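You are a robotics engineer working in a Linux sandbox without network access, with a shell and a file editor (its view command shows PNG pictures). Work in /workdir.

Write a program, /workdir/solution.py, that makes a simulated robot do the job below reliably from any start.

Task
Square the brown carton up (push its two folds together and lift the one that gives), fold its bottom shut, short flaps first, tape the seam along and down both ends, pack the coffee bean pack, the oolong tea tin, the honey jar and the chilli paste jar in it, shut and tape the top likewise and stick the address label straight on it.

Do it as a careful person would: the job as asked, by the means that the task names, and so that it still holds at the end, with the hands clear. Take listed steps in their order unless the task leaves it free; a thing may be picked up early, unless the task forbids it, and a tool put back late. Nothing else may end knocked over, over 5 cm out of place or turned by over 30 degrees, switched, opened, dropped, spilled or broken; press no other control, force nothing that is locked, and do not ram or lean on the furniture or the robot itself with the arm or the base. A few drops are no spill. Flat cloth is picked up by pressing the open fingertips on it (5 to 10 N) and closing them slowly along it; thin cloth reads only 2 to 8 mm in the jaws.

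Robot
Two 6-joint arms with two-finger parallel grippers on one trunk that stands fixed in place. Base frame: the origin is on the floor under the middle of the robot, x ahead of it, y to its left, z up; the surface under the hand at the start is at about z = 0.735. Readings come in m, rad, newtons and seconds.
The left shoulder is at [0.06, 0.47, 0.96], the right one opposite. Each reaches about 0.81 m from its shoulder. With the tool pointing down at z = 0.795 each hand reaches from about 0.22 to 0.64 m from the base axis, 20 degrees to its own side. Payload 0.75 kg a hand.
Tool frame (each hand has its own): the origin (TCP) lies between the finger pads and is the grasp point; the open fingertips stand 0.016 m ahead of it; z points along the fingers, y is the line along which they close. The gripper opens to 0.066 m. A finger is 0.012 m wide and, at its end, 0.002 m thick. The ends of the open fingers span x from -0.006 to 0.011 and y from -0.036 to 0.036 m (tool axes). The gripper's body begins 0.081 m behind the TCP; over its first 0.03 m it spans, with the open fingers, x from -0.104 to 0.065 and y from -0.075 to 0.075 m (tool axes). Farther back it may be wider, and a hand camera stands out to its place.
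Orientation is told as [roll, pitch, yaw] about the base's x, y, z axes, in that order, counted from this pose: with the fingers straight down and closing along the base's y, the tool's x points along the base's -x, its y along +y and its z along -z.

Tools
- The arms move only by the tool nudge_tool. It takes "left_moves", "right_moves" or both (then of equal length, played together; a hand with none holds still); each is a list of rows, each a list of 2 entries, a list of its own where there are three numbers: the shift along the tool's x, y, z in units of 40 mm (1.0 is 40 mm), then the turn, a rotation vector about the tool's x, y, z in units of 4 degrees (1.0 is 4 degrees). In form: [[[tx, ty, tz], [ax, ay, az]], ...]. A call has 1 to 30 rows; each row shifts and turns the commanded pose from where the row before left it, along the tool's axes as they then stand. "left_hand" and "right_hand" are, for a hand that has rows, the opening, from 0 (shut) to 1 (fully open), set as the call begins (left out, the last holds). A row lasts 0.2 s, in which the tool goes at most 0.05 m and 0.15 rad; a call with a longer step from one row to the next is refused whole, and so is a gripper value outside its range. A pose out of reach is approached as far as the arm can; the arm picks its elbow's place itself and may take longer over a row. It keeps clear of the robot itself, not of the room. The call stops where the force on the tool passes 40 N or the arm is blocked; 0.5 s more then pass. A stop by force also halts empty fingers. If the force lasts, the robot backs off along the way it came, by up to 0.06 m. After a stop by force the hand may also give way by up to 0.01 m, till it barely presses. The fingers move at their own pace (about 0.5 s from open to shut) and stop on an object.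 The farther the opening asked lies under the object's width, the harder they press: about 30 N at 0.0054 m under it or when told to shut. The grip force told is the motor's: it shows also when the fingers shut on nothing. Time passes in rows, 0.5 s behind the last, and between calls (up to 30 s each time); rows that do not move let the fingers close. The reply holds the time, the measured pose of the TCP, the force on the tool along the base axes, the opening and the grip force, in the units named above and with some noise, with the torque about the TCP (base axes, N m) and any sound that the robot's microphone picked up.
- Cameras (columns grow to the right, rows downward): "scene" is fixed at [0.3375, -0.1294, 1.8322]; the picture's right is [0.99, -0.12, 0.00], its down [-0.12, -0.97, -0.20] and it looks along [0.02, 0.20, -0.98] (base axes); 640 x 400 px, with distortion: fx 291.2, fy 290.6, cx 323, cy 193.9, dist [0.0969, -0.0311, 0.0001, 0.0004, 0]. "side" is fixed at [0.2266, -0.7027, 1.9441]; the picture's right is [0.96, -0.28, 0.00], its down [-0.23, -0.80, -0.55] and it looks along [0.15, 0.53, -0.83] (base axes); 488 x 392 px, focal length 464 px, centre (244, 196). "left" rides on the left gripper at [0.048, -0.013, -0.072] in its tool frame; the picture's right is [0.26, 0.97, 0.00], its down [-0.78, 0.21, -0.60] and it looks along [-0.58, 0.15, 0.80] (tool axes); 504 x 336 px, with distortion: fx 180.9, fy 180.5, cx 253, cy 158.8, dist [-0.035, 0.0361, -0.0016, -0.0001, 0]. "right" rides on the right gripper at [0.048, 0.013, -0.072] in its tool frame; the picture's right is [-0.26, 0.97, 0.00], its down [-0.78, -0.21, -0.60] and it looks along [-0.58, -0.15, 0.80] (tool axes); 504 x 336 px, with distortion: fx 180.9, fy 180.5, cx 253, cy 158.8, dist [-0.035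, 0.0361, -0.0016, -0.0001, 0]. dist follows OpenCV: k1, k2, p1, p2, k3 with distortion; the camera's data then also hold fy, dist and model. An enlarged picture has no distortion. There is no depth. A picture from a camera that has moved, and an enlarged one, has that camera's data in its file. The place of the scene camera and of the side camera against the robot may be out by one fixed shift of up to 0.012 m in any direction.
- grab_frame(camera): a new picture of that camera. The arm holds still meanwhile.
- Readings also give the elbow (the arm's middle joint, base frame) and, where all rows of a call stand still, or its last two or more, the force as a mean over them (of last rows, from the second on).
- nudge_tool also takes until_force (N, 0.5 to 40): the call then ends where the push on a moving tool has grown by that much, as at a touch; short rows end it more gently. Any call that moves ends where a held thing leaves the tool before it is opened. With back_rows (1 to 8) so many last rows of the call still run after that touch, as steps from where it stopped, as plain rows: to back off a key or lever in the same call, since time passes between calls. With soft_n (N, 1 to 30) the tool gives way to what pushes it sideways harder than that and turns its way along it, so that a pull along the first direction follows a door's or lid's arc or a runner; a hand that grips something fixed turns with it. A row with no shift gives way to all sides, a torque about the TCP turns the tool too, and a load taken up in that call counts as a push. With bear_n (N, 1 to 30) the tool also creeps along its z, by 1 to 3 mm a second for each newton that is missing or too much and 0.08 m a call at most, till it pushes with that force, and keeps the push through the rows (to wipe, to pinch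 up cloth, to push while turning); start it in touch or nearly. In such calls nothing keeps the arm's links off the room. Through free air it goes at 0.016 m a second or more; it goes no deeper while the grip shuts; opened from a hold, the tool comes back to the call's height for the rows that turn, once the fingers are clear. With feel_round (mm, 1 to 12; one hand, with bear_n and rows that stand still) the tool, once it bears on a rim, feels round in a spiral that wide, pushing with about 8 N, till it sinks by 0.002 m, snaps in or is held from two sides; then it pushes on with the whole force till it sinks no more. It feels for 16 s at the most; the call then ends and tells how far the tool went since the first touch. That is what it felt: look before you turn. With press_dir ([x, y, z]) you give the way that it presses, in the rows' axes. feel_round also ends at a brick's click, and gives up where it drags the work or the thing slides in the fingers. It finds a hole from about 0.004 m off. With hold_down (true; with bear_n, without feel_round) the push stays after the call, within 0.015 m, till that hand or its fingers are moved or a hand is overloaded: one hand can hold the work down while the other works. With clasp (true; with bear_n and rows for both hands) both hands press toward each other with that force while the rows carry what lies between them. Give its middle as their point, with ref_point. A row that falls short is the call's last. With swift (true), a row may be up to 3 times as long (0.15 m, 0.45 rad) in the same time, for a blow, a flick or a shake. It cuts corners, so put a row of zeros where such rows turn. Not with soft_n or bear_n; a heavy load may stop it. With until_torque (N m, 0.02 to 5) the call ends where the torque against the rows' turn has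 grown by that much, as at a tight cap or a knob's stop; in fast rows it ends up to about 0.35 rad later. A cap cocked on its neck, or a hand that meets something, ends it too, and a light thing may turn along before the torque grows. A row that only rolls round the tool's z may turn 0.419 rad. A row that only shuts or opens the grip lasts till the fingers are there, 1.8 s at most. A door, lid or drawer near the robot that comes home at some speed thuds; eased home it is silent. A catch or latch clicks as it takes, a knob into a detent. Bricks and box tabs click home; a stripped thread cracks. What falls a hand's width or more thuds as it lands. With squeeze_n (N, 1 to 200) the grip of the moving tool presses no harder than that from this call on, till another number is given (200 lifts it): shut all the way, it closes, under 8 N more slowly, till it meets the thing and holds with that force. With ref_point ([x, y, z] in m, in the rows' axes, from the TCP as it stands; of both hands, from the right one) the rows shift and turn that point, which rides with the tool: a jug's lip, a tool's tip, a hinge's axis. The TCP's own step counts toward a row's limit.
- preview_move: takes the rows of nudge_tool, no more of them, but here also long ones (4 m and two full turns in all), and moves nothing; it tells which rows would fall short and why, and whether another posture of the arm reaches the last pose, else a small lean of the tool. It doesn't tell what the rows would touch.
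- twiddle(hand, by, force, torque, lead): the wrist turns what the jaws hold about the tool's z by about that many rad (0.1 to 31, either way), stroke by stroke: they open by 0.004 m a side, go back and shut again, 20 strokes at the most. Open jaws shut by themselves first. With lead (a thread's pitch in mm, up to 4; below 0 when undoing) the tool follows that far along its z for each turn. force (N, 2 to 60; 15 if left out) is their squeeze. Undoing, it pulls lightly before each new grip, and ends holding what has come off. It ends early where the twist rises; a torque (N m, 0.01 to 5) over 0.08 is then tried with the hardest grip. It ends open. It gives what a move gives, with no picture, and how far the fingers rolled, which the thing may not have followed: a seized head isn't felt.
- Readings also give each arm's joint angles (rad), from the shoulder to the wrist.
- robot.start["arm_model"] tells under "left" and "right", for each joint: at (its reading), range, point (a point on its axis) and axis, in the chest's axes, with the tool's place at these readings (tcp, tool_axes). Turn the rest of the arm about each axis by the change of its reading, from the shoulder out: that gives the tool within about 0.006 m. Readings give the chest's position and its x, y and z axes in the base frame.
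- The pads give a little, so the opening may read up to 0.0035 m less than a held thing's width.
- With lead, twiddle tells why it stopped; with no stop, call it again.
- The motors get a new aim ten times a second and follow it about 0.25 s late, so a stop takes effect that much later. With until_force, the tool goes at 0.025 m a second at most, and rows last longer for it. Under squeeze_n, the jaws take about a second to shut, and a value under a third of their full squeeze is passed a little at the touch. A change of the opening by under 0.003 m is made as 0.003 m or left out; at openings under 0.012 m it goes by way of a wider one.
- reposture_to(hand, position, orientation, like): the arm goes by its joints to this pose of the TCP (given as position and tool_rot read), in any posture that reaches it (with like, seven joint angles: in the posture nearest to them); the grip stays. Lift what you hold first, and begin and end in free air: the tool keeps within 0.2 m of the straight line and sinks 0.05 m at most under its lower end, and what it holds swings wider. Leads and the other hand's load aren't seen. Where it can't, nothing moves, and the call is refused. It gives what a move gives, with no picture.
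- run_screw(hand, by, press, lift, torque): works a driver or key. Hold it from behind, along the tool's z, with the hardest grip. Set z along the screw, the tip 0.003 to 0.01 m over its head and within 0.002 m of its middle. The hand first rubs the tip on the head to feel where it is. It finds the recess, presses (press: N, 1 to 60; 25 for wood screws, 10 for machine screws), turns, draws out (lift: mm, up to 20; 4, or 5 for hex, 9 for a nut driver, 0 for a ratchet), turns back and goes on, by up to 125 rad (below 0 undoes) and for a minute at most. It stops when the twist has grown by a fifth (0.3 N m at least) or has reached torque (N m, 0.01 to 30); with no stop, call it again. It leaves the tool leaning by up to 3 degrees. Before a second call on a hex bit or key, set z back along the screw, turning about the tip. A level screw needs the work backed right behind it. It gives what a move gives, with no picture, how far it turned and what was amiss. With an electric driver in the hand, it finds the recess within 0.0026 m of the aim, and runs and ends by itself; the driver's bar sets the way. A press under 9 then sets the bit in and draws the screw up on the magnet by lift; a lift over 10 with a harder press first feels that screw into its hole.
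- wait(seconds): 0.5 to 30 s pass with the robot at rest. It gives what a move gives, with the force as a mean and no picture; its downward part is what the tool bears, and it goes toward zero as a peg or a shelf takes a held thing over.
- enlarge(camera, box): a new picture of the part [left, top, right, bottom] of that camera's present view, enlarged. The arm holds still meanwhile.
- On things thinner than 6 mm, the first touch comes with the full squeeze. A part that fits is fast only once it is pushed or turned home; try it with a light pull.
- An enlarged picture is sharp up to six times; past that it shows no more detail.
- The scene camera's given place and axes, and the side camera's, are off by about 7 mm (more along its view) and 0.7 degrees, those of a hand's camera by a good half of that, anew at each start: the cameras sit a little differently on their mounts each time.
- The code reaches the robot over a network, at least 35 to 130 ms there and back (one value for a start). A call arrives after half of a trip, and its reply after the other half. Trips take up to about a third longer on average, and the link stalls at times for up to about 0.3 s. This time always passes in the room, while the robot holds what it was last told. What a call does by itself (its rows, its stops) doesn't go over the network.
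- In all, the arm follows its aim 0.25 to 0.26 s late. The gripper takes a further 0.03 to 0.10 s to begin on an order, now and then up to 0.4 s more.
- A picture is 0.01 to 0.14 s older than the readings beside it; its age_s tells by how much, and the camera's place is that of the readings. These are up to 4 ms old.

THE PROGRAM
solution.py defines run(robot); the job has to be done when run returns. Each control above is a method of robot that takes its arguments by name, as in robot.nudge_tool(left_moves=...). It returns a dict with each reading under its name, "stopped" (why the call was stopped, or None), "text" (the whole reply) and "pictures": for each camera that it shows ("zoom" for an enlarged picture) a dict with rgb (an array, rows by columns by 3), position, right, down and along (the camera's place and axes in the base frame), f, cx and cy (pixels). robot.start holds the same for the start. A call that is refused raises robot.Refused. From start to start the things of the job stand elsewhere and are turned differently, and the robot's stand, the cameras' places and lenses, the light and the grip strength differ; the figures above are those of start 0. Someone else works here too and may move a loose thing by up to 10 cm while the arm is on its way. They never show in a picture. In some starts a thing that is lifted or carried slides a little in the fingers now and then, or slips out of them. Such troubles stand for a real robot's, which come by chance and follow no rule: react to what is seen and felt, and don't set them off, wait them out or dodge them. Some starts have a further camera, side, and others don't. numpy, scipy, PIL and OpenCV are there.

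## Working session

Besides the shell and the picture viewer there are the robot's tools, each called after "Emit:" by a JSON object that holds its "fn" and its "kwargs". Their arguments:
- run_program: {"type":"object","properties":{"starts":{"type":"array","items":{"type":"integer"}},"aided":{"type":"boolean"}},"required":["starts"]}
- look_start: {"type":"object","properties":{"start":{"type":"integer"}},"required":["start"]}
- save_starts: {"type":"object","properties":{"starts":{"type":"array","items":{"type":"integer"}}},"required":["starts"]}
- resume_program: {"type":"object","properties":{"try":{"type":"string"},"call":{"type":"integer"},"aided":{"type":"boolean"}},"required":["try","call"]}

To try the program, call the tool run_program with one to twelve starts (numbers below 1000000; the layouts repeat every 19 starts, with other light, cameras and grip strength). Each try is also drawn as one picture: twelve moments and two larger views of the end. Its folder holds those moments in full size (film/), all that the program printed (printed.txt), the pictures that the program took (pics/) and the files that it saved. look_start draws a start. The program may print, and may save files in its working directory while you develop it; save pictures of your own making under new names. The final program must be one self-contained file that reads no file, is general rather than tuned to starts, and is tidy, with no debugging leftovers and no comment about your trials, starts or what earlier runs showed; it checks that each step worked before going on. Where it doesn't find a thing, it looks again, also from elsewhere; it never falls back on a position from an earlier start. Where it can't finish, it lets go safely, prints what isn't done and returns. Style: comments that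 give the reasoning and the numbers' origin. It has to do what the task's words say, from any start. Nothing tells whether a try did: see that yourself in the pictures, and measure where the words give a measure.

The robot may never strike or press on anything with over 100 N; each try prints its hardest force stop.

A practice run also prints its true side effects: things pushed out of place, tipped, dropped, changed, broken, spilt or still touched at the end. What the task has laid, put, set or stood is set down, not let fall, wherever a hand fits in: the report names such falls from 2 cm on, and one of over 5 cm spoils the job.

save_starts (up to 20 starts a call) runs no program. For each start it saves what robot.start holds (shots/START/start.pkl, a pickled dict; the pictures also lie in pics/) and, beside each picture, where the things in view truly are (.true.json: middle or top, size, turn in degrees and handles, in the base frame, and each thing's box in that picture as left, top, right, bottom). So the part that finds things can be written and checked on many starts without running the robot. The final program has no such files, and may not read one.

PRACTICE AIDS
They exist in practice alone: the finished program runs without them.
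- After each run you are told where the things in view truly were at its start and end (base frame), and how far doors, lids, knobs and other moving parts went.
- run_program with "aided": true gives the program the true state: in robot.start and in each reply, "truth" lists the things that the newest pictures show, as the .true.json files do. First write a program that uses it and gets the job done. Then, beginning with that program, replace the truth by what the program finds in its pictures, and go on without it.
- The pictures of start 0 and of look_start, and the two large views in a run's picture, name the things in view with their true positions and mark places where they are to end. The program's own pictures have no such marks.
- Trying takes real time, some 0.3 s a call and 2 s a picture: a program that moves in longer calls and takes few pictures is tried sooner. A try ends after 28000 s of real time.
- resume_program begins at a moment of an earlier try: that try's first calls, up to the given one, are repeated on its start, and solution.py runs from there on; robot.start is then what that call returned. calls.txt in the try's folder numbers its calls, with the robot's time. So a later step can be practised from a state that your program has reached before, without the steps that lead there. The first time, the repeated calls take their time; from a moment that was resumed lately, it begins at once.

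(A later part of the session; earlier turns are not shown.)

```bash
cd /workdir && cat src/c2_cameras.py src/c4_carton.py
```

```text
# ------------------------------------------------------------------- cameras

def features(plan, usable):
    """SIFT features of a plan: their pixels and descriptors.

    A band pass on the log of the brightness takes out exposure, shadows and the cameras' different sharpness."""
    level = np.log(plan.rgb[..., :2].mean(-1) + 10)
    band = np.uint8(128 + 127 * np.tanh((blur(level, 1.2) - blur(level, 6)) * 8))
    keys, descriptors = cv2.SIFT_create(contrastThreshold=0.02).detectAndCompute(band, np.uint8(usable))
    return np.array([(*key.pt, key.size) for key in keys]).reshape(-1, 3), descriptors


class Cameras:
    """Takes pictures, and finds the errors of the cameras' given places and of the arms' readings."""

    # Twelve postures that pin the joints' offsets down best (least expected error at the fingertips) among those that
    # keep the hand 5 cm over the things and clear of the leaflet, with its camera on the table's top.
    POSTURES = np.array([
        (-0.1, 0.3, 1.8, 0.5, 1.5, -1.1), (0.7, 0.8, 0.7, -0.1, 1.7, -2.3), (1.2, 0.1, 2.3, -1.2, 1.3, 0.0),
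        (0.6, 0.1, 2.1, 0.8, 0.5, 0.1), (0.4, 0.0, 2.2, 2.3, -0.7, -0.3), (1.0, 0.8, 1.1, 2.2, -1.5, 2.7),
        (0.8, 0.3, 2.1, 1.8, -1.4, 1.4), (0.0, -0.1, 2.4, -2.0, -0.6, -0.5), (0.8, 0.9, 0.8, -2.3, -0.9, -1.0),
        (0.9, 0.8, 1.1, -1.9, -0.5, -1.0), (0.5, 0.6, 1.2, 0.1, 1.6, 2.7), (-0.1, 0.5, 1.6, 0.5, 1.8, 0.6)])

    def __init__(self, rig):
        self.rig = rig
        pictures = rig.robot.start["pictures"]
        self.given = View(pictures["scene"], camera_pose(pictures["scene"]))
        self.scene_error = np.zeros(6)      # shift and turn of the scene camera, in base axes
        self.mount_error = {hand: np.zeros(6) for hand in HANDS}
        self.mount = {hand: compose(invert(forward(hand, rig.joints(hand))), camera_pose(pictures[hand])) for hand in HANDS}

    def scene_pose(self, given):
        return given[0] + self.scene_error[:3], rot(self.scene_error[3:]) @ given[1]

    def hand_pose(self, hand, q):
        return compose(compose(self.rig.arms[hand].tool(q), self.mount[hand]), as_pose(self.mount_error[hand]))

    def zoom(self, centre, radius):
        """An enlarged picture of the scene camera that shows this much round a point; None if that is out of view."""
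        size = vec(*self.given.rgb.shape[1::-1])
        middle = self.given.pixels(centre)
        half = np.minimum(radius * self.given.focal[0] / norm(centre - self.given.pose[0]) / size[1], 0.5) * size
        if not self.given.shows(np.clip(size / 2, middle - half[1] / 2, middle + half[1] / 2)):
            return None
        middle = np.clip(middle, half, size - half)
        box = [int(round(v)) for v in (*(middle - half), *(middle + half))]
        picture = self.rig.robot.enlarge(camera="scene", box=box)["pictures"]["zoom"]
        return View(picture, self.scene_pose(camera_pose(picture)))

    def from_hand(self, hand):
        """A hand camera's picture, and the joint readings at which it was taken."""
        self.rig.reading = self.rig.robot.wait(seconds=0.5)        # the soft arm rings for that long after a move
        picture = self.rig.robot.grab_frame(camera=hand)["pictures"][hand]
        q = self.rig.joints(hand)
        read = postures(hand, compose(camera_pose(picture), invert(self.mount[hand])))
        q = next((p for p in read if np.abs(p - q).max() < 2 * DEG), q)
        return View(picture, self.hand_pose(hand, q)), q

    def survey(self):
        """Enlarged pictures that cover the table, at about 1 mm a pixel."""
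        views = [self.zoom(vec(x, y, TABLE), 0.19) for x in (0.36, 0.63) for y in (-0.42, -0.15, 0.12, 0.39, 0.66)]
        return [view for view in views if view]

    @staticmethod
    def matches(view, spots, descriptors, reach):
        """Which of the scene camera's spots a hand's picture shows within the angle `reach` of where it should:
        (directions from the hand's camera in its own axes, the spots); None if too few agree."""
        plan = Plan([view], vec(*np.clip(view.pose[0][:2], (0.4, -0.3), (0.55, 0.5)), TABLE), (0.36, 0.5))
        near = np.linalg.norm(plan.grid - view.pose[0], axis=-1) < 3.5 * (view.pose[0][2] - TABLE)      # over 16 degrees
        at, own = features(plan, grown(plan.shown & near, -7))
        if len(at) < 12:
            return None
        rays, wanted = (directions((points - view.pose[0]) @ view.pose[1]) for points in (plan.places(at), spots))
        found = cv2.BFMatcher().knnMatch(own, descriptors, 2, np.uint8(rays @ wanted.T > np.cos(reach)))
        pairs = np.array([(m[0].queryIdx, m[0].trainIdx) for m in found if len(m) == 2 and m[0].distance < 0.8 * m[1].distance])
        if len(pairs) < 12:
            return None
        rays, spots = rays[pairs[:, 0]], spots[pairs[:, 1]]
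        agree = cv2.solvePnPRansac(spots, rays[:, :2] / rays[:, 2:], np.eye(3), None, iterationsCount=1000,
                                   reprojectionError=0.01, flags=cv2.SOLVEPNP_AP3P)[3]
        if agree is None or len(agree) < 12:
            return None
        agree = agree.ravel()[np.linspace(0, len(agree) - 1, min(len(agree), 60)).astype(int)]
        return rays[agree], pairs[agree, 1]

    def corrected(self, spots):
        """Where spots of known height truly are that the scene camera's given pose puts at these places."""
        scene = self.scene_pose(self.given.pose)[0]
        lines = (spots - self.given.pose[0]) @ rot(self.scene_error[3:]).T
        return scene + lines * (spots[:, 2:] - scene[2]) / lines[:, 2:]

    def fit(self, sights, units):
        """Sets all errors so that the hands' cameras and the scene camera agree on the spots.

        Each sight is (hand, joint readings, the joints' last ways, rays, spots). The unknowns are counted in units of
        their spread: the task's figures for cameras and joints, 4 mm for a shoulder's place, 0.1 degrees of backlash.
        Returns them and the median angle that is left between the cameras."""
        spread = np.r_[[0.01] * 3, [0.012] * 3, np.tile(np.repeat([0.06, 0.004, 0.007, 0.004, 0.002], [6, 3, 3, 3, 6]), 2)]

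        def misfit(units):
            errors = units * spread
            self.scene_error, backlash, out = errors[:6], {}, []
            for hand, own in zip(HANDS, errors[6:].reshape(2, -1)):
                arm = self.rig.arms[hand]
                arm.offset, self.mount_error[hand], arm.base, backlash[hand] = np.split(own, [6, 12, 15])
            for hand, q, way, rays, spots in sights:
                at, axes = self.hand_pose(hand, q + backlash[hand] * way)
                out.append(directions((self.corrected(spots) - at) @ axes) - rays)
            return np.concatenate(out)

        for loss in ("soft_l1", "cauchy"):
            units = least_squares(lambda units: np.r_[misfit(units).ravel() * 200, units / 2], units, loss=loss, max_nfev=15).x
        return units, float(np.median(np.linalg.norm(misfit(units), axis=1)))

    def calibrate(self, table, heights, looks):
        """Matches the hands' pictures (hand, view, joint readings, ways) to the plan of the table where `heights` has
        a number: first within the 14 degrees that the errors may make, then within 2 of what the first round gave."""
        at, descriptors = features(table, np.isfinite(heights))
        spots = table.eye.lifted(table.places(at), heights[np.int32(at[:, 1] + 0.5), np.int32(at[:, 0] + 0.5), None])
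        units = np.zeros(48)
        for reach in (14 * DEG, 2 * DEG):
            sights = []
            for hand, view, q, way in looks:
                view.pose = self.hand_pose(hand, q)
                found = self.matches(view, self.corrected(spots), descriptors, reach)
                sights += [(hand, q, way, found[0], spots[found[1]])] if found else []
            units, left = self.fit(sights, units)
            P('   CAL', len(spots), [len(s[3]) for s in sights], sum(s[0] == 'left' for s in sights), round(left * 181, 2), np.round(self.scene_error[:3] * 1e3), np.round(self.scene_error[3:] / DEG, 2))  # DEV
        return sights, left


# -------------------------------------------------------------------- carton
# The carton's frame lies in the middle of the hinges of the long flaps that are worked on: z out of that end, y along
# the seam, to the left. A flap is named by the axis that points out of its wall; its angle (degrees) counts inward.

OUTS = (X, -X, Y, -Y)


def hinge(out):
    return out * vec(WIDE, LONG, 0) - Z * 0.005 * abs(out[1])      # the short flaps' hinges lie 5 mm lower


def on_flap(out, angle, r, off=0.005):
    """The point r from a flap's hinge and `off` out of its middle plane."""
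    c, s = np.cos(angle * DEG), np.sin(angle * DEG)
    return hinge(out) + (Z * c - out * s) * r + (Z * s + out * c) * off


def with_flap(out, angle, pose):
    """A pose that has turned with a flap by the angle."""
    turn = rot(np.cross(out, Z) * angle * DEG)
    return hinge(out) + turn @ (pose[0] - hinge(out)), turn @ pose[1]


class Carton(NamedTuple):
    top: tuple                  # the pose of its frame
    skew: float = 0             # by how many degrees the short walls lean, their +x ends to the right
    upper: tuple = (0,) * 4     # the flaps' angles at that end, in the order of OUTS
    lower: tuple = (0,) * 4     # and at the other end

    def panels(self):
        """The four walls, the upper flaps and the lower ones: (pose in the carton's frame, half sizes) of each.

        A panel's x is its normal, its z points away from the carton's middle. The creases lie on the inner faces."""
        walls, upper, lower = [], [], []
        lean = rot_z(-self.skew * DEG)
        for out, up, low in zip(OUTS, self.upper, self.lower):
            axes = (np.eye(3) if out[0] else lean) @ rot_z(heading(out))
            middle = (lean @ out * 0.075 if out[0] else out * 0.11) + axes[:, 0] * CARD / 2 - Z * HALF_HIGH
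            length, high = (LONG if out[0] else WIDE) - CARD / 4, HALF_HIGH + hinge(out)[2]
            walls.append(((middle, axes), vec(CARD / 2, length, high)))
            for flaps, angle, sense in ((upper, up, 1), (lower, low, -1)):
                turned = axes * vec(1, sense, sense) @ rot_y(-angle * DEG)
                flaps.append(((middle + Z * sense * high + turned[:, 2] * FLAP / 2, turned), vec(CARD / 2, length - 0.002, FLAP / 2)))
        return walls + upper + lower

    def changed(self, change):
        """The carton shifted by change[:2] (mm), and with change[2:] (degrees) added to heading, skew and upper flaps."""
        skew = self.skew + change[3]
        at, axes = nudged(compose(self.top, (-Z * HALF_HIGH, np.eye(3))), (change[0] / 1000, change[1] / 1000, change[2] * DEG))
        if self.lies():
            at[2] = TABLE + CARD + 0.075 * np.cos(skew * DEG)
        return Carton(posed(axes, -Z * HALF_HIGH, at), skew, tuple(self.upper + np.asarray(change[4:])), self.lower)

    def boxes(self):
        return [(compose(self.top, pose), half, 0) for pose, half in self.panels()]

    def lies(self):
        return self.top[1][2, 2] < 0.5

    def lid(self):
        """The level frame in the middle of its upper side, and that side's half sizes."""
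        if self.lies():
            return compose(self.left_fold(), (vec(0, -0.111 - 0.15 * np.sin(self.skew * DEG), 2 * WIDE), np.eye(3))), vec(HALF_HIGH + FLAP, LONG, 0)
        return self.top, vec(WIDE + CARD / 2, LONG + CARD / 2, 0)

    def left_fold(self):
        """Of a lying carton: the frame on the table in the middle of its lower left edge."""
        at = place(self.top, vec(0, 0.111 + 0.075 * np.sin(self.skew * DEG), -HALF_HIGH))
        return vec(*at[:2], TABLE), rot_z(heading(self.top[1][:, 1]) - np.pi / 2)


def lying_at(fold, skew):
    """The frame and skew of a carton that lies with its lower left edge there."""
    at = vec(-HALF_HIGH, -0.111 - 0.075 * np.sin(skew * DEG), CARD + 0.075 * np.cos(skew * DEG))
    return {"top": compose(fold, (at, rot_y(-np.pi / 2))), "skew": skew}


class Tracker:
    """Fits the carton's edges to a picture. Its shaded walls have the wood's colour, but its edges always show."""

    WAYS = 8
    STEPS = np.linspace(-0.875, 0.875, 8)
    # Points on a panel, in its half sizes: along the hinge, the free edge and both sides, then over the face.
    MARKS = np.array([(0, y, z) for z, y in product((-1, 1), STEPS)] + [(0, y, z) for y, z in product((-1, 1), STEPS)]
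                     + [(0, y, z) for y, z in product(STEPS, (-0.7, 0, 0.7))])

    def __init__(self, view, wood, hidden):
        self.view, seen = view, Colours(view.rgb, wood)
        image = blur(np.dstack([seen.light, 4 * seen.warm, 1.5 * seen.yellow]), 1)
        slopes = [cv2.Sobel(image, -1, *order) / 8 for order in ((1, 0), (0, 1))]
        self.open = np.float32(1 - hidden)
        self.open[[0, -1]] = self.open[:, [0, -1]] = 0
        self.card, self.edges = blur(seen.card, 2) * self.open, []
        y, x = np.mgrid[-7:8, -7:8]
        for angle in np.arange(self.WAYS) * np.pi / self.WAYS:
            c, s = np.cos(angle), np.sin(angle)
            line = np.exp(-(x * c + y * s) ** 2 / 32 - (y * c - x * s) ** 2 / 0.5)
            across = cv2.filter2D(np.float32(c * slopes[1] - s * slopes[0]), -1, line / line.sum())
            strength = np.sqrt((across * across).sum(-1))
            self.edges.append(strength / (strength + 0.03))
        self.fine, self.coarse = (np.array([(edge - blur(edge, 8)) * self.open for edge in edges]) for edges in (
            self.edges, [blur(cv2.dilate(edge, np.ones((3, 3))), 1.5) for edge in self.edges]))

    def marks(self, carton):
        """The pixels of all panels' points."""
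        return self.view.pixels(np.array([placed(pose, self.MARKS * half) for pose, half, _ in carton.boxes()]))

    def model(self, carton):
        """For the points of all panels: their pixels, the layer of evidence that they count in, and their weights."""
        boxes, eye = carton.boxes(), self.view.pose[0]
        points = np.array([placed(pose, self.MARKS * half) for pose, half, _ in boxes])
        pixels, shown = self.view.pixels(points), points[..., 2] > TABLE - 0.003
        for (at, axes), half, _ in boxes:
            own, seer = (points - at) @ axes, (eye - at) @ axes
            crossing = own + (seer - own) * (own[..., :1] / (own[..., :1] - seer[0] + 1e-9))
            shown &= ~((own[..., 0] * np.sign(seer[0]) < -0.003) & (np.abs(crossing[..., 1:]) < half[1:] + 0.001).all(-1))
        sides = np.gradient(pixels[:, :32].reshape(12, 4, 8, 2), axis=2)
        lengths = np.linalg.norm(sides, axis=-1)
        # A hinge shows the more the farther its flap is bent, and it is the flap's to count. Two walls share a corner.
        lengths[:, 0] *= np.r_[np.zeros(4), np.minimum(np.abs(np.r_[carton.upper, carton.lower]) / 40, 1)][:, None]
        lengths[:4, 1:] *= vec(0, 0.5, 0.5)[:, None]
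        ways = np.round(np.arctan2(sides[..., 1], sides[..., 0]) / np.pi * self.WAYS).astype(int) % self.WAYS
        # Card that faces upward has a colour of its own.
        level = np.array([pose[1][2, 0] ** 2 * half[1] * half[2] * FACE for pose, half, _ in boxes])
        weights = np.c_[lengths.reshape(12, 32), np.repeat(level[:, None], 24, 1)] * shown
        return pixels, np.c_[ways.reshape(12, 32), np.full((12, 24), self.WAYS)], weights

    def scores(self, layers, pixels, ways, weights):
        layers = np.r_[layers, [self.card]]
        column, row = (np.clip(np.int32(pixels[..., i] + 0.5), 0, layers.shape[2 - i] - 1) for i in (0, 1))
        return layers[ways, row, column] * weights

    def linear(self, carton, layers, count):
        """A score for arrays of small changes to the first `count` of a carton's numbers."""
        pixels, ways, weights = self.model(carton)
        used = weights > 0
        slopes = np.array([(self.marks(carton.changed(change)) - pixels)[used] for change in np.eye(8)[:count]])
        return lambda changes: self.scores(layers, pixels[used] + np.tensordot(changes, slopes, 1), ways[used], weights[used]).sum(-1)

    def refined(self, carton, spread, layers):
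        score = self.linear(carton, layers, len(spread))
        change, best = search_many(score, spread)
        return best, carton.changed(np.r_[change, np.zeros(8 - len(spread))])

    def with_flaps(self, carton, within):
        """The carton with each upper flap at the angle that fits best, up to `within` degrees from its own."""
        changes = np.arange(-within, within + 1, 4)
        fits = np.array([self.scores(self.fine, *self.model(carton.changed(np.r_[0, 0, 0, 0, [change] * 4])))[4:8].sum(1) for change in changes])
        return carton.changed(np.r_[0, 0, 0, 0, changes[(fits - FLAP_PRIOR * np.abs(changes)[:, None]).argmax(0)]])

    def fit(self, guess, reach, turn, skews=(0,), flaps=0):
        """(quality, share in sight, carton): the best fit up to `reach` mm and `turn` degrees from the guess."""
        shifts = np.array(list(product(range(-reach, reach + 1, 4), repeat=2)))
        found = []
        for yaw, skew in product(range(-turn, turn + 1, 3), skews):
            carton = guess.changed(vec(0, 0, yaw, skew, 0, 0, 0, 0))
            scores = self.linear(carton, self.coarse, 2)(shifts)
            found.append((scores.max(), carton.changed(np.r_[shifts[scores.argmax()], np.zeros(6)])))
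        fits = []
        for _, carton in sorted(found, key=lambda pair: -pair[0])[:3]:
            carton = self.refined(carton, (3, 3, 1.5, 3), self.coarse)[1]
            if flaps:
                carton = self.with_flaps(carton, flaps)
            fits.append(self.refined(carton, (1.5, 1.5, 0.7, 1.5) + (2,) * 4 * bool(flaps), self.fine))
        carton = max(fits, key=lambda pair: pair[0])[1]
        pixels, ways, weights = (part[:, :32] for part in self.model(carton))
        in_sight = self.scores(np.array([self.open] * self.WAYS), pixels, ways, weights).sum()
        return self.scores(self.fine, pixels, ways, weights).sum() / max(in_sight, 1), in_sight / weights.sum(), carton


FACE, FLAP_PRIOR = 1500, 0.3


def search_many(scores, spread, rounds=7, count=200):
    draws = np.random.default_rng(0)
    mean, root = np.zeros(len(spread)), np.diag(spread)
    for _ in range(rounds):
        tried = mean + draws.standard_normal((count, len(spread))) @ root.T
        moved = tried[np.argsort(-scores(tried))[:count // 8]] - mean
        root = np.linalg.cholesky(0.7 * moved.T @ moved / len(moved) + 0.15 * root @ root.T)
        mean = mean + moved.mean(0)
    return mean, float(scores(mean))
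```

```bash
cd /workdir && cat x/devtools.py; cat e1.py; cat build.py; cat x/t1.py x/ds.py
```

```text
# appended after the sources in dev builds
import pickle,json,os,time,sys,glob,copy,traceback
np.set_printoptions(precision=4,suppress=True,linewidth=190)
_LOG=None
QUIET=[True]
DRY=bool(os.environ.get('DRY'))
def P(*a):
    global _LOG
    if _LOG is None: _LOG=open('log.txt','a')
    print(*a,file=_LOG,flush=True)
def log_move(rig,hands,tag=None):
    r=rig.reading
    if not DRY and not r['stopped'] and 'out of reach' not in r['text']:
        with open('moves.pkl','ab') as f:
            for h in hands: a=rig.arms[h]; pickle.dump((h,a.command,rig.joints(h),a.goal,a.way,rig.force(h),vec(*r[h+'_ft_torque']),len(a.load)),f)
    extra=[l for l in r['text'].split('\n') if not l.startswith(('time','left_','right_','chest','left joints','right joints','stops so far')) and l]
    if tag: extra.append(tag)
    if QUIET[0] and not extra: return
    if extra and all(e.startswith('heard') for e in extra) and QUIET[0]: P(f'   #{rig.robot.n}',*extra); return
    for h in hands:
        (p,R),(gp,gR)=rig.pose(h),rig.goal(h)
        P(f"#{rig.robot.n} t={r['time']} {h[0]} {np.round(gp,3)} e{np.round((p-gp)*1000).astype(int)} r{np.round(rotvec(R@gR.T)/DEG,1)} F{rig.force(h)} w{r[h+'_width']} {r[h+'_finger_force']} q{np.round(rig.joints(h),2)}")
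    if extra: P('   !!',[f.name for f in traceback.extract_stack()[:-1] if f.name in Job.__dict__ or f.name in('travel','swing','settle')][-3:],extra)
_M=[1]
def log_choice(what,best): _M[0]=best[0]; P('   CHOICE',what,round(best[0],2),best[1] and np.round(best[1][0],3) if isinstance(best[1] and best[1][0],float) else str(best[1] and best[1][0]).replace('np.float64',''))
FRAME=[0,0,0]
def mine(t):
    t=dict(t); R=rot_z(FRAME[0]*DEG); f=lambda p:[round(float(v),4) for v in R@vec(*p)+vec(FRAME[1],FRAME[2],0)]
    for k in('centre','pivot','top'):
        if k in t: t[k]=f(t[k])
    if 'handles' in t: t['handles']=[f(p) for p in t['handles']]
    if 'yaw' in t: t['yaw']=round(t['yaw']+FRAME[0],1)
    return t
class Counted:
    def __init__(s,robot,n=0): s._r=robot; s.n=n; s.start=robot.start; s.Refused=robot.Refused; s.truth={}; s._t(robot.start)
    def _t(s,r):
        if r.get('truth'): s.truth={t['name'].replace('brown carton ',''):mine(t) for t in r['truth']}
    def __getattr__(s,k):
        f=getattr(s._r,k)
        def g(**kw):
            r=f(**kw); s.n+=1; s._t(r); return r
        return g
def truths(start):
    tr={}
    for f in glob.glob(f'/workdir/shots/{start%19}/pics/*.true.json')+glob.glob(f'/workdir/shots/{start%19+19}/pics/*.true.json'):
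        d=json.load(open(f))
        for t in (d if isinstance(d,list) else d.get('things',d)): tr[t['name']]=t
    return {n:mine(t) for n,t in tr.items()}
def true_pose(T,name):
    "pose in my conventions of gun, label, flat carton, goods"
    t=T.get({'gun':'red tape gun','label':'address label','carton':'brown carton'}.get(name,name))
    if not t: return None
    c=vec(*t['centre']); R=rot_z((t['yaw']+(90 if name in('label','carton') else 0))*DEG)
    if name=='gun': return c-R@vec(-.036,-.0095,0),R
    if name=='carton': return vec(*(c+R@vec(0,-.075,0))[:2],TABLE+FLAT[2]),R
    return (c,R) if name=='label' else (c-Z*GOODS[name][2]/2,R)
def true_carton(T,guess):
    "the true carton in the frame nearest to the guess, and which flaps were listed"
    th=next((T[n]['now'] if n!='back wall' else 180-T[n]['now'] for n in('left wall','right wall','back wall') if n in T),90-guess.skew)*DEG
    up=vec(np.cos(th),0,np.sin(th))*WIDE
    loc={'brown carton':-up,'back wall':up,'left wall':-X*LONG,'right wall':X*LONG}
    for e,s in(('bottom',-1),('top',1)):
        for n,p in(('front',Y*s*.051-up),('back',Y*s*.051+up),('left',vec(-LONG,s*.046,0)),('right',vec(LONG,s*.046,0))): loc[f'{n} {e} flap']=p
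    names=[n for n in loc if n in T]
    A=np.array([loc[n] for n in names]);B=np.array([T[n]['pivot' if 'flap' in n else 'centre'] for n in names])
    if len(A)<3 or np.linalg.svd(A-A.mean(0))[1][1]<.02: return None,None
    R=Rotation.align_vectors(B-B.mean(0),A-A.mean(0))[0].as_matrix(); c=B.mean(0)-R@A.mean(0)
    axes=min((np.c_[np.cross(R[:,0]*a,R[:,1]*b),R[:,0]*a,R[:,1]*b] for a in(1,-1) for b in(1,-1)),key=lambda m:norm(rotvec(m.T@guess.top[1])))
    d=axes.T@R@up; ang=[list(guess.upper),list(guess.lower)]; known=np.zeros((2,4),bool)
    for n in names:
        if 'flap' in n:
            p=axes.T@R@loc[n]; e=int(p[2]<0); i=(0 if p[0]>0 else 1) if n[0] in 'fb' else (2 if p[1]>0 else 3); ang[e][i]=round(T[n]['now'],1); known[e,i]=True
    return Carton((c+axes[:,2]*HALF_HIGH,axes),np.arctan2(-d[1]*np.sign(d[0]),abs(d[0]))/DEG,tuple(ang[0]),tuple(ang[1])),known
def show(c):
    z=c.top[1][:,2]
    return f"{np.round(c.top[0],3)} yaw {heading(c.top[1][:,1])/DEG-90:.1f} tilt {np.arccos(np.clip(z[2],-1,1))/DEG:.0f} skew {c.skew:.0f} up {np.round(c.upper).astype(int)} low {np.round(c.lower).astype(int)}"
def gunpose(rig,grasp,hand='right'):
    "grasp (tool in gun frame) refitted from the truth"
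    g=rig.robot.truth.get('red tape gun')
    if not g: P('   (no gun truth)'); return grasp
    tool=rig.pose(hand)
    def mk(x): return grasp[0]+vec(x[0],0,x[1]),rot_y(x[2])@grasp[1]@rot(vec(x[3],0,x[4]))
    def res(x):
        G=compose(tool,invert(mk(x)))
        return np.r_[place(G,vec(-.036,-.0095,0))-g['centre'],place(G,vec(-.128,-.026,0))-g['handles'][0],x[:2]*.2,x[3:]*.01]
    f=least_squares(res,np.zeros(5)); out=mk(f.x); z=out[1][:,2]
    P('   GUN phi',round(np.arctan2(z[0],-z[2])/DEG,1),'at',out[0],'wobble',np.round(f.x[3:]/DEG,1),'res',np.round(f.fun[:6]*1000),'w',rig.width(hand))
    return out
def pack_view(v):
    v=copy.copy(v); v.rgb=cv2.imencode('.jpg',v.rgb,[cv2.IMWRITE_JPEG_QUALITY,96,cv2.IMWRITE_JPEG_SAMPLING_FACTOR,cv2.IMWRITE_JPEG_SAMPLING_FACTOR_444])[1]; return v
def records(path):
    out=[]
    with open(path+'/rec.pkl','rb') as f:
        while True:
            try: out.append(pickle.load(f))
            except EOFError: return out
def unpack(r):
    v=copy.copy(r['view']); v.rgb=cv2.imdecode(v.rgb,1); return v
class Recording:
    "mix-in: notes, records and checkpoints"
    step=''
    def record(s,kind,name,view,**more):
        rig=s.rig; T=rig.robot.truth; true,known=true_carton(T,s.carton) if T else (None,None)
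        r=dict(kind=kind,name=name,step=s.step,n=rig.robot.n,view=pack_view(view),T=T,guess=s.carton,true=true,known=known,at=dict(s.at),wood=s.wood,
               tools={h:rig.pose(h) for h in HANDS},q={h:rig.joints(h)+rig.arms[h].offset for h in HANDS},w={h:rig.width(h) for h in HANDS},load=len(rig.arms['right'].load),**more)
        with open('rec.pkl','ab') as f: pickle.dump(r,f)
        return r
    def carton_view(s): return s.cameras.zoom(place(s.carton.top,-Z*.04),.24)
    def note(s,tag,skew=None):
        if DRY: return
        rig=s.rig; r=s.record('note',tag,s.carton_view()); t=f"   > #{rig.robot.n} {tag}: "+(show(r['true']) if r['true'] else '?')
        if tag.startswith('label') and 'address label' in r['T']: l=r['T']['address label']; t+=f" label {l['centre']} {l['yaw']} {l['tilt']} {l['foot_top_z']}"
        if s.step in [n.split()[0] for n in GOODS]: t+=str([(l['centre'],l['yaw'],l['tilt']) for n,l in r['T'].items() if n.startswith(s.step)])
        P(t,*[np.round(rig.miss(h)*1000).astype(int) for h in HANDS],[rig.width(h) for h in HANDS])
        if skew is not None and r['true'] and abs(r['true'].skew-skew)>15: raise Trouble('DEV: not opened')
    def stage(s,name):
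        if DRY: return
        job=s.job; rb=s.rig.robot; s.rig.robot=None
        pickle.dump((job,rb.n,list(FRAME)),open(f'ck_{name}.pkl','wb')); s.rig.robot=rb; P('CK',name,rb.n,'t',s.rig.reading['time'])
class DevEyes(Recording,Eyes):
    "carton and held gun from the truth, the rest by sight"
    def carton_truth(s,r):
        true=r['true']
        if true is None:
            T=dict(r['T'])
            for cam in('side','scene'): s.rig.robot.grab_frame(camera=cam); T.update(s.rig.robot.truth)
            true=true_carton(T,s.carton)[0]
        if true is None and 'brown carton' not in T:
            P('   (no carton truth)'); return s.carton
        if true is None and s.carton.top[1][2,2]<.5:
            t=T['brown carton']; R=rot_z(wrap(t['yaw']*DEG+np.pi/2,np.pi)); true=s.carton._replace(**lying_at((vec(*t['centre'][:2],TABLE)+R@Y*.111,R),s.carton.skew))
        return true
    def level(s,c):
        yaw=heading(c.top[1][:,1])-np.pi/2
        return c._replace(top=(c.top[0],rot_z(yaw)@(np.eye(3) if c.top[1][2,2]>.7 else rot_y(-np.pi/2))))
    def look(s,name):
        if DRY: return s.carton.top if name=='carton' else s.at[name]
        if name=='carton' and s.step=='square':
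            s.carton_view(); T=dict(s.rig.robot.truth)
            if not any(n in T for n in('left wall','right wall','back wall')): s.rig.robot.grab_frame(camera='scene'); T=s.rig.robot.truth
            th=next((T[n]['now'] if n!='back wall' else 180-T[n]['now'] for n in('left wall','right wall','back wall') if n in T),90-s.carton.skew)
            s.carton=s.carton._replace(skew=90-th if th>5 else 88)
        if name=='carton' and s.carton.skew<84:
            true=s.carton_truth(s.record('look',name,s.carton_view())); d=(true.top[0]-s.carton.top[0])*1000
            P('   CARTON',show(true),'off',np.round(d).astype(int))
            z=true.top[1][:,2]@s.carton.top[1][:,2]
            if z<.95 or abs(true.skew-s.carton.skew)>25 and s.step!='square' or np.abs(np.subtract(true.upper,s.carton.upper)).max()>32: raise Trouble('DEV: carton is not as expected: '+show(s.carton))
            s.carton=s.level(true); return s.expect()
        near=s.at[name][0]; reach={"carton":0.3,"gun":0.24}.get(name,0.17); v=s.cameras.zoom(near,reach); r=s.record('look',name,v)
        score,pose=s.FINDERS[name]([v],s.wood,near,(reach,reach+.05)); t=true_pose(r['T'],name)
        err=t and np.round(np.r_[(pose[0]-t[0])[:2]*1000,wrap(heading(pose[1][:,0])-heading(t[1][:,0]),np.pi)/DEG],1)
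        P('   LOOK',name,round(score,2),pose[0],'moved',np.round((pose[0]-near)*1000),'err',err)
        if t and norm(err[:2])>5: pose=t; P('   !! sight is off; truth taken')
        s.enter(name,pose); return s.carton.top if name=='carton' else pose
    def moved(s,name):
        if DRY: return False
        if name=='carton':
            r=s.record('moved',name,s.carton_view()); true=s.carton_truth(r); d=apart(true.top,s.carton.top)
        else:
            r=s.record('moved',name,s.cameras.zoom(s.at[name][0],.24 if name=='gun' else .17)); T=dict(r['T'])
            T.update(s.record('hand',name,s.cameras.from_hand('left' if name in GOODS else 'right')[0])['T']); t=true_pose(T,name)
            d=(norm((t[0]-s.at[name][0])[:2]),0) if t else (0,0)
        if d[0]>.012 or d[1]>.12: P('   !! MOVED',name,np.round(d,3)); return True
    def gun_in_hand(s,grasp):
        if DRY: return GUN_GRASP[0],rot_y(-float(os.environ.get('PHI',27))*DEG)@GUN_GRASP[1]
        v=s.cameras.from_hand('right')[0]; out=gunpose(s.rig,grasp); s.record('gun','gun',v,grasp=out,before=grasp); return out
def fit_frame(eyes):
    eyes.rig.robot.grab_frame(camera='scene'); T=eyes.rig.robot.truth
    pairs=[(true_pose(T,n)[0][:2],p[0][:2]) for n,p in eyes.at.items() if true_pose(T,n)]; a,b=map(np.array,zip(*pairs))
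    f=least_squares(lambda x:(a@rot_z(x[0]*DEG)[:2,:2].T+x[1:]-b).ravel()*1000,np.zeros(3),loss='soft_l1'); FRAME[:]=f.x; P('FRAME',f.x,'res',np.round(f.fun))
def new_job(robot,kind=DevEyes,cache=True):
    if DRY:
        rig=Rig(Counted(robot)); eyes=kind(rig); job=eyes.job=Job(rig,eyes)
        rig.room.things,eyes.at,eyes.corner,eyes.carton=pickle.load(open(f'/workdir/x/lay/{robot.number%19}.pkl','rb')); job.park(*HANDS); return job
    rig=Rig(Counted(robot)); eyes=kind(rig); job=eyes.job=Job(rig,eyes); c=eyes.cameras
    f='/workdir/x/cache/%s.pkl'%'_'.join('%.4f'%v for v in c.given.pose[0])
    if cache and os.path.exists(f):
        c.scene_error,c.mount_error,arms=pickle.load(open(f,'rb'))
        for h in HANDS: rig.arms[h].offset,rig.arms[h].base=arms[h]
        rig.room.put("all", BASE, (vec(0.6, 0, 0.78), vec(0.6, 1, 0.05)), (vec(0.8, 0, 0.87), vec(0.17, 0.8, 0.17)),(vec(0.8, 0.8, 1), vec(0.31, 0.29, 1)))
        job.park(*HANDS); rig.room.remove('all'); eyes.take_stock()
    else:
        job.get_ready()
        out=(c.scene_error,c.mount_error,{h:(rig.arms[h].offset,rig.arms[h].base) for h in HANDS})
        try: pickle.dump(out,open(f,'wb'))
        except OSError: pickle.dump(out,open('cache_'+os.path.basename(f),'wb'))
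    if robot.start.get('truth'): fit_frame(eyes)
    eyes.stage('ready'); return job
def resume(robot,run,name,kind=None):
    job,n,FRAME[:]=pickle.load(open(f'/workdir/runs/{run}/ck_{name}.pkl','rb'))
    job.rig.robot=Counted(robot,n); Fake.rig=job.rig
    if kind: job.eyes.__class__=kind
    return job
def go(job,first=None,last=None):
    steps=job.steps(); names=[n for n,_ in steps]
    for name,step in steps[names.index(first) if first else 0:names.index(last)+1 if last else None]:
        job.eyes.step=name; P('STEP',name)
        try: step()
        except Exception as e:
            if not isinstance(e,Trouble): P(traceback.format_exc()); DRY and traceback.print_exc()
            P('TROUBLE',name,e); job.eyes.note('trouble')
            if DRY: print('TROUBLE',name,e)
            return False
        job.eyes.stage(name)
    job.eyes.note('end'); return True
class Fake:
    "kinematic stand-in for dry runs of experiments"
    Refused=type('Refused',(Exception,),{})
    def __init__(s,start):
        s.number=start; s.start=pickle.load(open(f'/workdir/shots/{start%19}/start.pkl','rb')); s.start.pop('truth',0)
        s.r=dict(s.start); s.r['text']=''; s.r['stopped']=None; s.rows=0
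    def _go(s,**kw):
        for h in HANDS:
            s.r[h+'_joint angles']=np.insert(Fake.rig.arms[h].goal,2,0); s.r[h+'_position']=forward(h,Fake.rig.arms[h].goal)[0]
            if h+'_hand' in kw: s.r[h+'_width']=kw[h+'_hand']*MAX_OPENING
        s.rows+=max(len(kw.get('left_moves',[])),len(kw.get('right_moves',[])))+3
        return dict(s.r)
    nudge_tool=reposture_to=wait=_go
_init=Rig.__init__
def _init2(s,*a): _init(s,*a); Fake.rig=s
Rig.__init__=_init2
_track=Arm.track
def _track2(s,poses,start):
    out=_track(s,poses,start)
    if out is None and sys._getframe(1).f_code.co_name=='move':
        for i,p in enumerate(poses):
            q=s.solve(p,start)
            if q is None or slack(q)<.04 or np.abs(q-start).max()>.7: P('TRACK FAIL',s.hand,i,len(poses),p[0],'z',p[1][:,2],'q',q,'from',start); break
            start=q
    return out
Arm.track=_track2
_choose=Rig.choose
def explain(s,options,routes_of,what,skip,opening):
    best=None; reach={}
    for o in options:
        routes=routes_of(o); sk=tuple(skip)+tuple(routes); ms={h:s.merit(h,r,sk,opening) for h,r in routes.items()}; m=min(v[0] for v in ms.values())
        m-=.01*sum(not postures(h,p) for h,r in routes.items() for p in r)
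        if best is None or m>best[0]: best=m,o,routes,ms,sk
    m,o,routes,ms,sk=best; out=f'WHY {what} {m:.2f} {o}'.replace('np.float64','')
    for hand,(mm,tr) in ms.items():
        if tr is None: out+=f' | {hand} no track '+str([round(max(map(slack,postures(hand,p)),default=-9),2) for p in routes[hand]])
        elif mm<1:
            B=np.array([s.arms[hand].balls(q,s.width(hand) if opening is None else opening) for q in tr]); g={n:s.room.gaps(B,[k for k in s.room.things if k!=n]) for n in s.room.things if n not in sk}
            k=int(np.argmin([slack(q) for q in tr]))
            out+=f' | {hand} slack {slack(tr[k]):.2f} @{k}/{len(tr)} '+(str(np.round(tr[k],1)) if slack(tr[k])<.2 else '')+' '.join(f'{n[:6]} {v.min()*1000:.0f}@{v.min(1).argmin()} b{v.min(0).argmin()}' for n,v in g.items() if v.min()<.012)
    P(out)
    if DRY: print(out)
def _choose2(s,options,routes_of,what,skip=(),opening=None,least=-0.4):
    try: out=_choose(s,options,routes_of,what,skip,opening,least)
    except Trouble:
        explain(s,options,routes_of,what,skip,opening)
        raise
    if os.environ.get('WHY') and os.environ['WHY'] in what and _M[0]<.6: explain(s,[out[0]],routes_of,what,skip,opening)
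    return out
Rig.choose=_choose2
def run(robot):
    job=new_job(robot); go(job,None,os.environ.get('LAST'))
#!/usr/bin/env python3
"""build.py            -> final solution.py (no DEV lines)
   build.py exp.py     -> x/full.py (sources+devtools) and solution.py = experiment importing it"""
import sys,glob,re
src=''.join(open(f).read() for f in sorted(glob.glob('/workdir/src/*.py')))
open('/workdir/x/full.py','w').write(src+'\n'+open('/workdir/x/devtools.py').read())
if len(sys.argv)>1:
    if sys.argv[1]!='-': open('/workdir/solution.py','w').write("import sys; sys.path.insert(0,'/workdir/x')\nfrom full import *\n"+open(sys.argv[1]).read())
else:
    open('/workdir/solution.py','w').write(''.join(l for l in src.splitlines(True) if not l.rstrip().endswith('# DEV')))
import sys; sys.path.insert(0,'/workdir/x')
from ds import *
import full
from multiprocessing import Pool
def arm_balls(r):
    out=[]
    for h in HANDS:
        elbow,wrist,tool=links(h,r['q'][h]); out+=list(balls_at(r['tools'][h],hand_balls(r['w'][h])))
        for a,b in((wrist,elbow),(elbow,SHOULDER[h])): out+=[[*(a+(b-a)*t),.045] for t in np.linspace(0,1,9)]
        if h=='right' and r['load']: out+=list(balls_at(compose(r['tools'][h],invert((GUN_GRASP[0],rot_y(-.5)@GUN_GRASP[1]))),GUN_BALLS))
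    return np.array(out)+[0,0,0,.006]
def level(c):
    yaw=heading(c.top[1][:,1])-np.pi/2
    return c._replace(top=(c.top[0],rot_z(yaw)@(np.eye(3) if c.top[1][2,2]>.7 else rot_y(-np.pi/2))))
def one(i):
    r=D[i]; v=unpack(r); t=time.time(); tr=Tracker(v,r['wood'],v.behind(arm_balls(r))); true=r['true']; g=r['guess']
    rng=np.random.default_rng(i); 
    if g.lies():
        g=level(true)._replace(upper=g.upper,lower=g.lower).changed(np.r_[rng.uniform(-20,20,2),rng.uniform(-6,6),np.clip(rng.uniform(-12,12),-99,88-true.skew),0,0,0,0]); q,share,c=tr.fit(g,32,9,(-12,-6,0,6,12))
    else:
        g=level(true)._replace(upper=g.upper,lower=g.lower,top=(vec(*true.top[0][:2],g.top[0][2]),level(true).top[1])).changed(np.r_[rng.uniform(-20,20,2),rng.uniform(-6,6),-true.skew,0,0,0,0]); q,share,c=tr.fit(g,32,9,(0,),24)
    mid=lambda c:place(c.top,-Z*HALF_HIGH)
    e=np.r_[(mid(c)-mid(true))[:2]*1000,wrap(heading(c.top[1][:,1])-heading(true.top[1][:,1]))/DEG,c.skew-true.skew,np.where(r['known'][0],np.subtract(c.upper,true.upper),0)]
    return i,q,share,e,time.time()-t,c
def draw(r,cs):
    v=unpack(r); im=v.rgb.copy(); tr=Tracker(v,r['wood'],v.behind(arm_balls(r))); im[tr.open==0]//=2
    for c,col in zip(cs,((0,255,0),(255,0,0))):
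        p,w,wt=tr.model(c)
        for x,y in p[:,:32][wt[:,:32]>0]: cv2.circle(im,(int(x*4),int(y*4)),6,col,-1,cv2.LINE_AA,2)
    cv2.putText(im,f"{r['run']} {r['step']} {r['n']}",(103,14),0,.5,(255,255,0),1); return cv2.resize(im,(640,400))[:,100:540]
def sheet(ims,n=4):
    ims=ims+[ims[0]*0]*(-len(ims)%n); cv2.imwrite('/workdir/v/m.png',np.vstack([np.hstack(ims[i:i+n]) for i in range(0,len(ims),n)])[...,::-1])
if __name__=='__main__':
    D=[r for r in dataset(sys.argv[1:]) if r['name']=='carton' and r['true'] and r['step'] and r['true'].skew<85 and r['true'].top[1][2,2]*r['guess'].top[1][2,2]+r['true'].top[1][2,0]*r['guess'].top[1][2,0]>.98]
    seen=set(); E=[]
    for r in D:
        k=(r['run'],r['step'],r['kind'],tuple(np.round(r['true'].top[0]*100)),tuple(np.round(r['tools']['right'][0]*10)))
        if k not in seen: seen.add(k); E.append(r)
    D=E[::int(os.environ.get('EV',1))]; cv2.setNumThreads(1)
    with Pool(2) as p: out=p.map(one,range(len(D)))
    pickle.dump(out,open('/tmp/t1.pkl','wb'))
    by=collections.defaultdict(list)
    for o in out: by[D[o[0]]['step']].append(o)
    np.set_printoptions(precision=1)
    for k,os_ in by.items():
        e=np.array([o[3] for o in os_]); print(k,len(e),'q %.2f min %.2f'%(np.median([o[1] for o in os_]),min(o[1] for o in os_)),'med',np.median(e[:,:4],0),'p80',np.percentile(np.abs(e),80,0),'max',np.abs(e).max(0)[:4],'t %.1f'%np.mean([o[4] for o in os_]))
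    bad=sorted(out,key=lambda o:-np.abs(o[3][:4]/[3,3,1.5,4]).max())[:8]
    for o in bad: print(D[o[0]]['run'],D[o[0]]['step'],D[o[0]]['n'],'q %.2f share %.2f'%o[1:3],o[3],'skew',round(D[o[0]]['true'].skew))
    sheet([draw(D[o[0]],(D[o[0]]['true'],o[5])) for o in bad])
import sys; sys.path.insert(0,'/workdir/x')
from full import *
import collections
def dataset(runs=None):
    out=[]
    for d in sorted(glob.glob('/workdir/runs/*/rec.pkl')):
        run=d.split('/')[-2]
        if runs and not any(run.startswith(r) for r in runs): continue
        try: rs=records(os.path.dirname(d))
        except Exception as e: print(run,e); continue
        for r in rs: r['run']=run; out.append(r)
    return out
if __name__=='__main__':
    D=dataset(); c=collections.Counter((r['step'],r['kind'],r['name'] if r['kind']!='note' else '') for r in D)
    for k,v in sorted(c.items()): print(k,v,end='; ')
    print(collections.Counter(r['run'] for r in D))
```

```bash
cd /workdir && cat S; ls runs | tail -20; grep -h '!!' runs/100*/log.txt runs/099*/log.txt runs/091*/log.txt | cut -c1-230 | sed 's/[0-9]\+\.[0-9]\+/N/g' | sort | uniq -c | sort -rn | head -30; cat e1.py dry; grep -h "GUN\|LOOK gun" runs/100_start3/log.txt runs/100_start9/log.txt | cut -c1-170
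```

```text
#!/bin/bash
# S RUN FROMSTEP N start... : condensed logs
r=$1; f=$2; n=$3; shift 3
for s in "$@"; do echo == $s; sed -n "/STEP $f/,\$p" runs/${r}_start$s/log.txt | grep -v "^CK\|CHOICE.* 1.0 \|LOOK${X:+\|$X}" | sed 's/up \[0 0 0 0\] low \[0 0 0 0\]//; s/low \[0 0 0 0\]//; s/array//g; s/  */ /g; s/\[ /[/g; s/(\[/[/g; s/\])/]/g' | cut -c1-${C:-160} | head -$n; done
098_start0
098_start16
098_start2
098_start3
098_start6
098_start9
099_start0
099_start16
099_start2
099_start3
099_start6
099_start9
100_start0
100_start1
100_start16
100_start2
100_start3
100_start6
100_start7
100_start9
      4    !! MOVED carton [N N]
      3    !! ['begin', 'travel', 'swing'] ['reposture']
      2    !! sight is off; truth taken
      2    !! ['tape', 'strip', 'swing'] ['reposture']
      2    !! ['tape', 'strip', 'swing'] ["right hand out of reach, approached as far as the arm can: row 1 (row 1: the arm would meet the robot's body; short by N m and N rad)"]
      2    !! ['strip', 'travel', 'swing'] ["right hand out of reach, approached as far as the arm can: row 1 (row 1: the arm can't take that pose from this posture; short by N m and N rad)"]
      2    !! ['get_ready', 'travel', 'swing'] ['reposture']
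      2    !! ['get_ready', 'travel', 'swing'] ["right hand out of reach, approached as far as the arm can: row 10 (row 10: the arm can't take that pose from this posture; short by N m and N rad)"]
      1    !! ['tape', 'take_gun', 'play'] ['stopped in row 8 (right hand): the held thing left the tool; the commanded pose is now the measured one']
      1    !! ['tape', 'take_gun', 'play'] ['stopped in row 5 (right hand): the held thing left the tool; the commanded pose is now the measured one']
      1    !! ['tape', 'take_gun', 'play'] ['heard: thud', 'stopped in row 11 (right hand): the held thing left the tool; the commanded pose is now the measured one']
      1    !! ['tape', 'strip', 'swing'] ['stopped in row 20 (right hand): the arm was blocked; the commanded pose is now the measured one']
      1    !! ['tape', 'strip', 'swing'] ['heard: snap', 'stopped in row 22 (right hand): the force on the tool passed its limit at 41 N (the readings are from after the stop); the commanded pose is now the measured one']
      1    !! ['tape', 'strip', 'swing'] ["right hand out of reach, approached as far as the arm can: row 22 (row 22: the arm would meet the robot's body; short by N m and N rad)", 'heard: snap']
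      1    !! ['tape', 'strip', 'swing'] ["right hand out of reach, approached as far as the arm can: row 17 (row 17: the arm would meet the robot's body; short by N m and N rad)"]
      1    !! ['strip', 'travel', 'swing'] ["right hand out of reach, approached as far as the arm can: row 16 (row 16: the arm can't take that pose from this posture; short by N m and N rad)"]
      1    !! ['square', 'play'] ['stopped in row 13 (left hand): the force on the tool passed its limit at 46 N (the readings are from after the stop); the commanded pose is now the measured one']
      1    !! ['fold_long', 'travel', 'swing'] ['reposture']
      1    !! ['fold_long', 'travel', 'swing'] ["right hand out of reach, approached as far as the arm can: row 12 (row 12: the arm can't take that pose from this posture; short by N m and N rad)"]
      1    !! ['begin', 'travel', 'swing'] ['stopped in row 10 (right hand): the held thing left the tool; the commanded pose is now the measured one']
      1    !! ['begin', 'travel', 'swing'] ["right hand out of reach, approached as far as the arm can: row 9 (row 9: the arm can't take that pose from this posture; short by N m and N rad)"]
      1    !! ['begin', 'travel', 'swing'] ["right hand out of reach, approached as far as the arm can: row 30 (row 30: the arm can't take that pose from this posture; short by N m and N rad)"]
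def run(robot):
    job=new_job(robot); go(job,None,os.environ.get('LAST'))
#!/bin/bash
# dry START... : kinematic dry run of solution.py; logs in /tmp/dry/START/log.txt
one() { mkdir -p /tmp/dry/$1; cd /tmp/dry/$1; rm -f *; DRY=1 OMP_NUM_THREADS=1 python3 -c "
import runpy,sys,time; sys.path.insert(0,'/workdir/x'); import full
t=time.time(); f=full.Fake($1); runpy.run_path('/workdir/solution.py')['run'](f)
low=[' '.join(l.split()[1:]) for l in open('log.txt') if 'CHOICE' in l and ' 1.0 ' not in l]
print('layout $1 sim %d s cpu %d s'%(f.rows*.2,time.time()-t),'; '.join(l.split(' (')[0] for l in low))" 2>&1 | tail -${T:-4} | cut -c1-${C:-400}; }
export -f one; printf '%s\n' "$@" | xargs -P2 -I{} bash -c 'one {}'
   LOOK gun 0.57 [ 0.4506 -0.297   0.764 ] moved [1. 0. 0.] err None
   GUN phi 42.9 at [-0.0792 -0.026   0.001 ] wobble [-1.  -0.8] res [-1. -1.  1.  1. -0. -1.] w 0.0218
   GUN phi 42.5 at [-0.0802 -0.026   0.0002] wobble [-0.3  0.3] res [ 0. -1.  0. -0.  0. -1.] w 0.0218
   GUN phi 40.8 at [-0.0815 -0.026  -0.    ] wobble [-0.6  0.6] res [ 0. -1.  0.  0. -1. -1.] w 0.0218
   GUN phi 39.8 at [-0.0811 -0.026  -0.0004] wobble [ 1.1 -2. ] res [ 0. -1.  1.  0. -1. -1.] w 0.0218
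   LOOK gun 0.45 [ 0.4463 -0.2911  0.764 ] moved [-4.  6.  0.] err None
   GUN phi 44.8 at [-0.0803 -0.026  -0.0017] wobble [-0.1 -0. ] res [-1. -1.  1.  1. -0. -1.] w 0.0218
   GUN phi 48.2 at [-0.0835 -0.026  -0.0023] wobble [-1.9 -1.5] res [ 0. -1.  0.  0.  0. -1.] w 0.0218
   GUN phi 43.2 at [-0.084  -0.026  -0.0016] wobble [-1.5 -0.2] res [ 0. -1.  1. -0. -1. -1.] w 0.0218
   GUN phi 43.1 at [-0.0845 -0.026  -0.0021] wobble [ 1.3 -1.9] res [ 0. -0.  1.  0. -0. -1.] w 0.0218
   LOOK gun 0.26 [ 0.4437 -0.2805  0.764 ] moved [-3. 11.  0.] err None
   GUN phi 0.0 at [-0.067  -0.026   0.0675] wobble [-0.1 -0.2] res [-1. -0.  2.  1.  0.  1.] w 0.0
   LOOK gun 0.91 [ 0.5318 -0.295   0.764 ] moved [0. 0. 0.] err None
   GUN phi 2.1 at [-0.0727 -0.026   0.005 ] wobble [-4.3 -0. ] res [-1. -1. -0.  1. -0. -0.] w 0.0218
   GUN phi 2.5 at [-0.0716 -0.026   0.0059] wobble [ 0.7 -0.2] res [ 0. -1.  0. -0.  0. -1.] w 0.0218
   GUN phi 38.2 at [-0.0704 -0.026   0.0084] wobble [ 0.1 -2.8] res [-1.  0.  1.  0.  0. -1.] w 0.0218
   GUN phi 38.0 at [-0.0704 -0.026   0.0086] wobble [-0.3  0. ] res [ 0.  0.  1. -0.  0. -1.] w 0.0218
```

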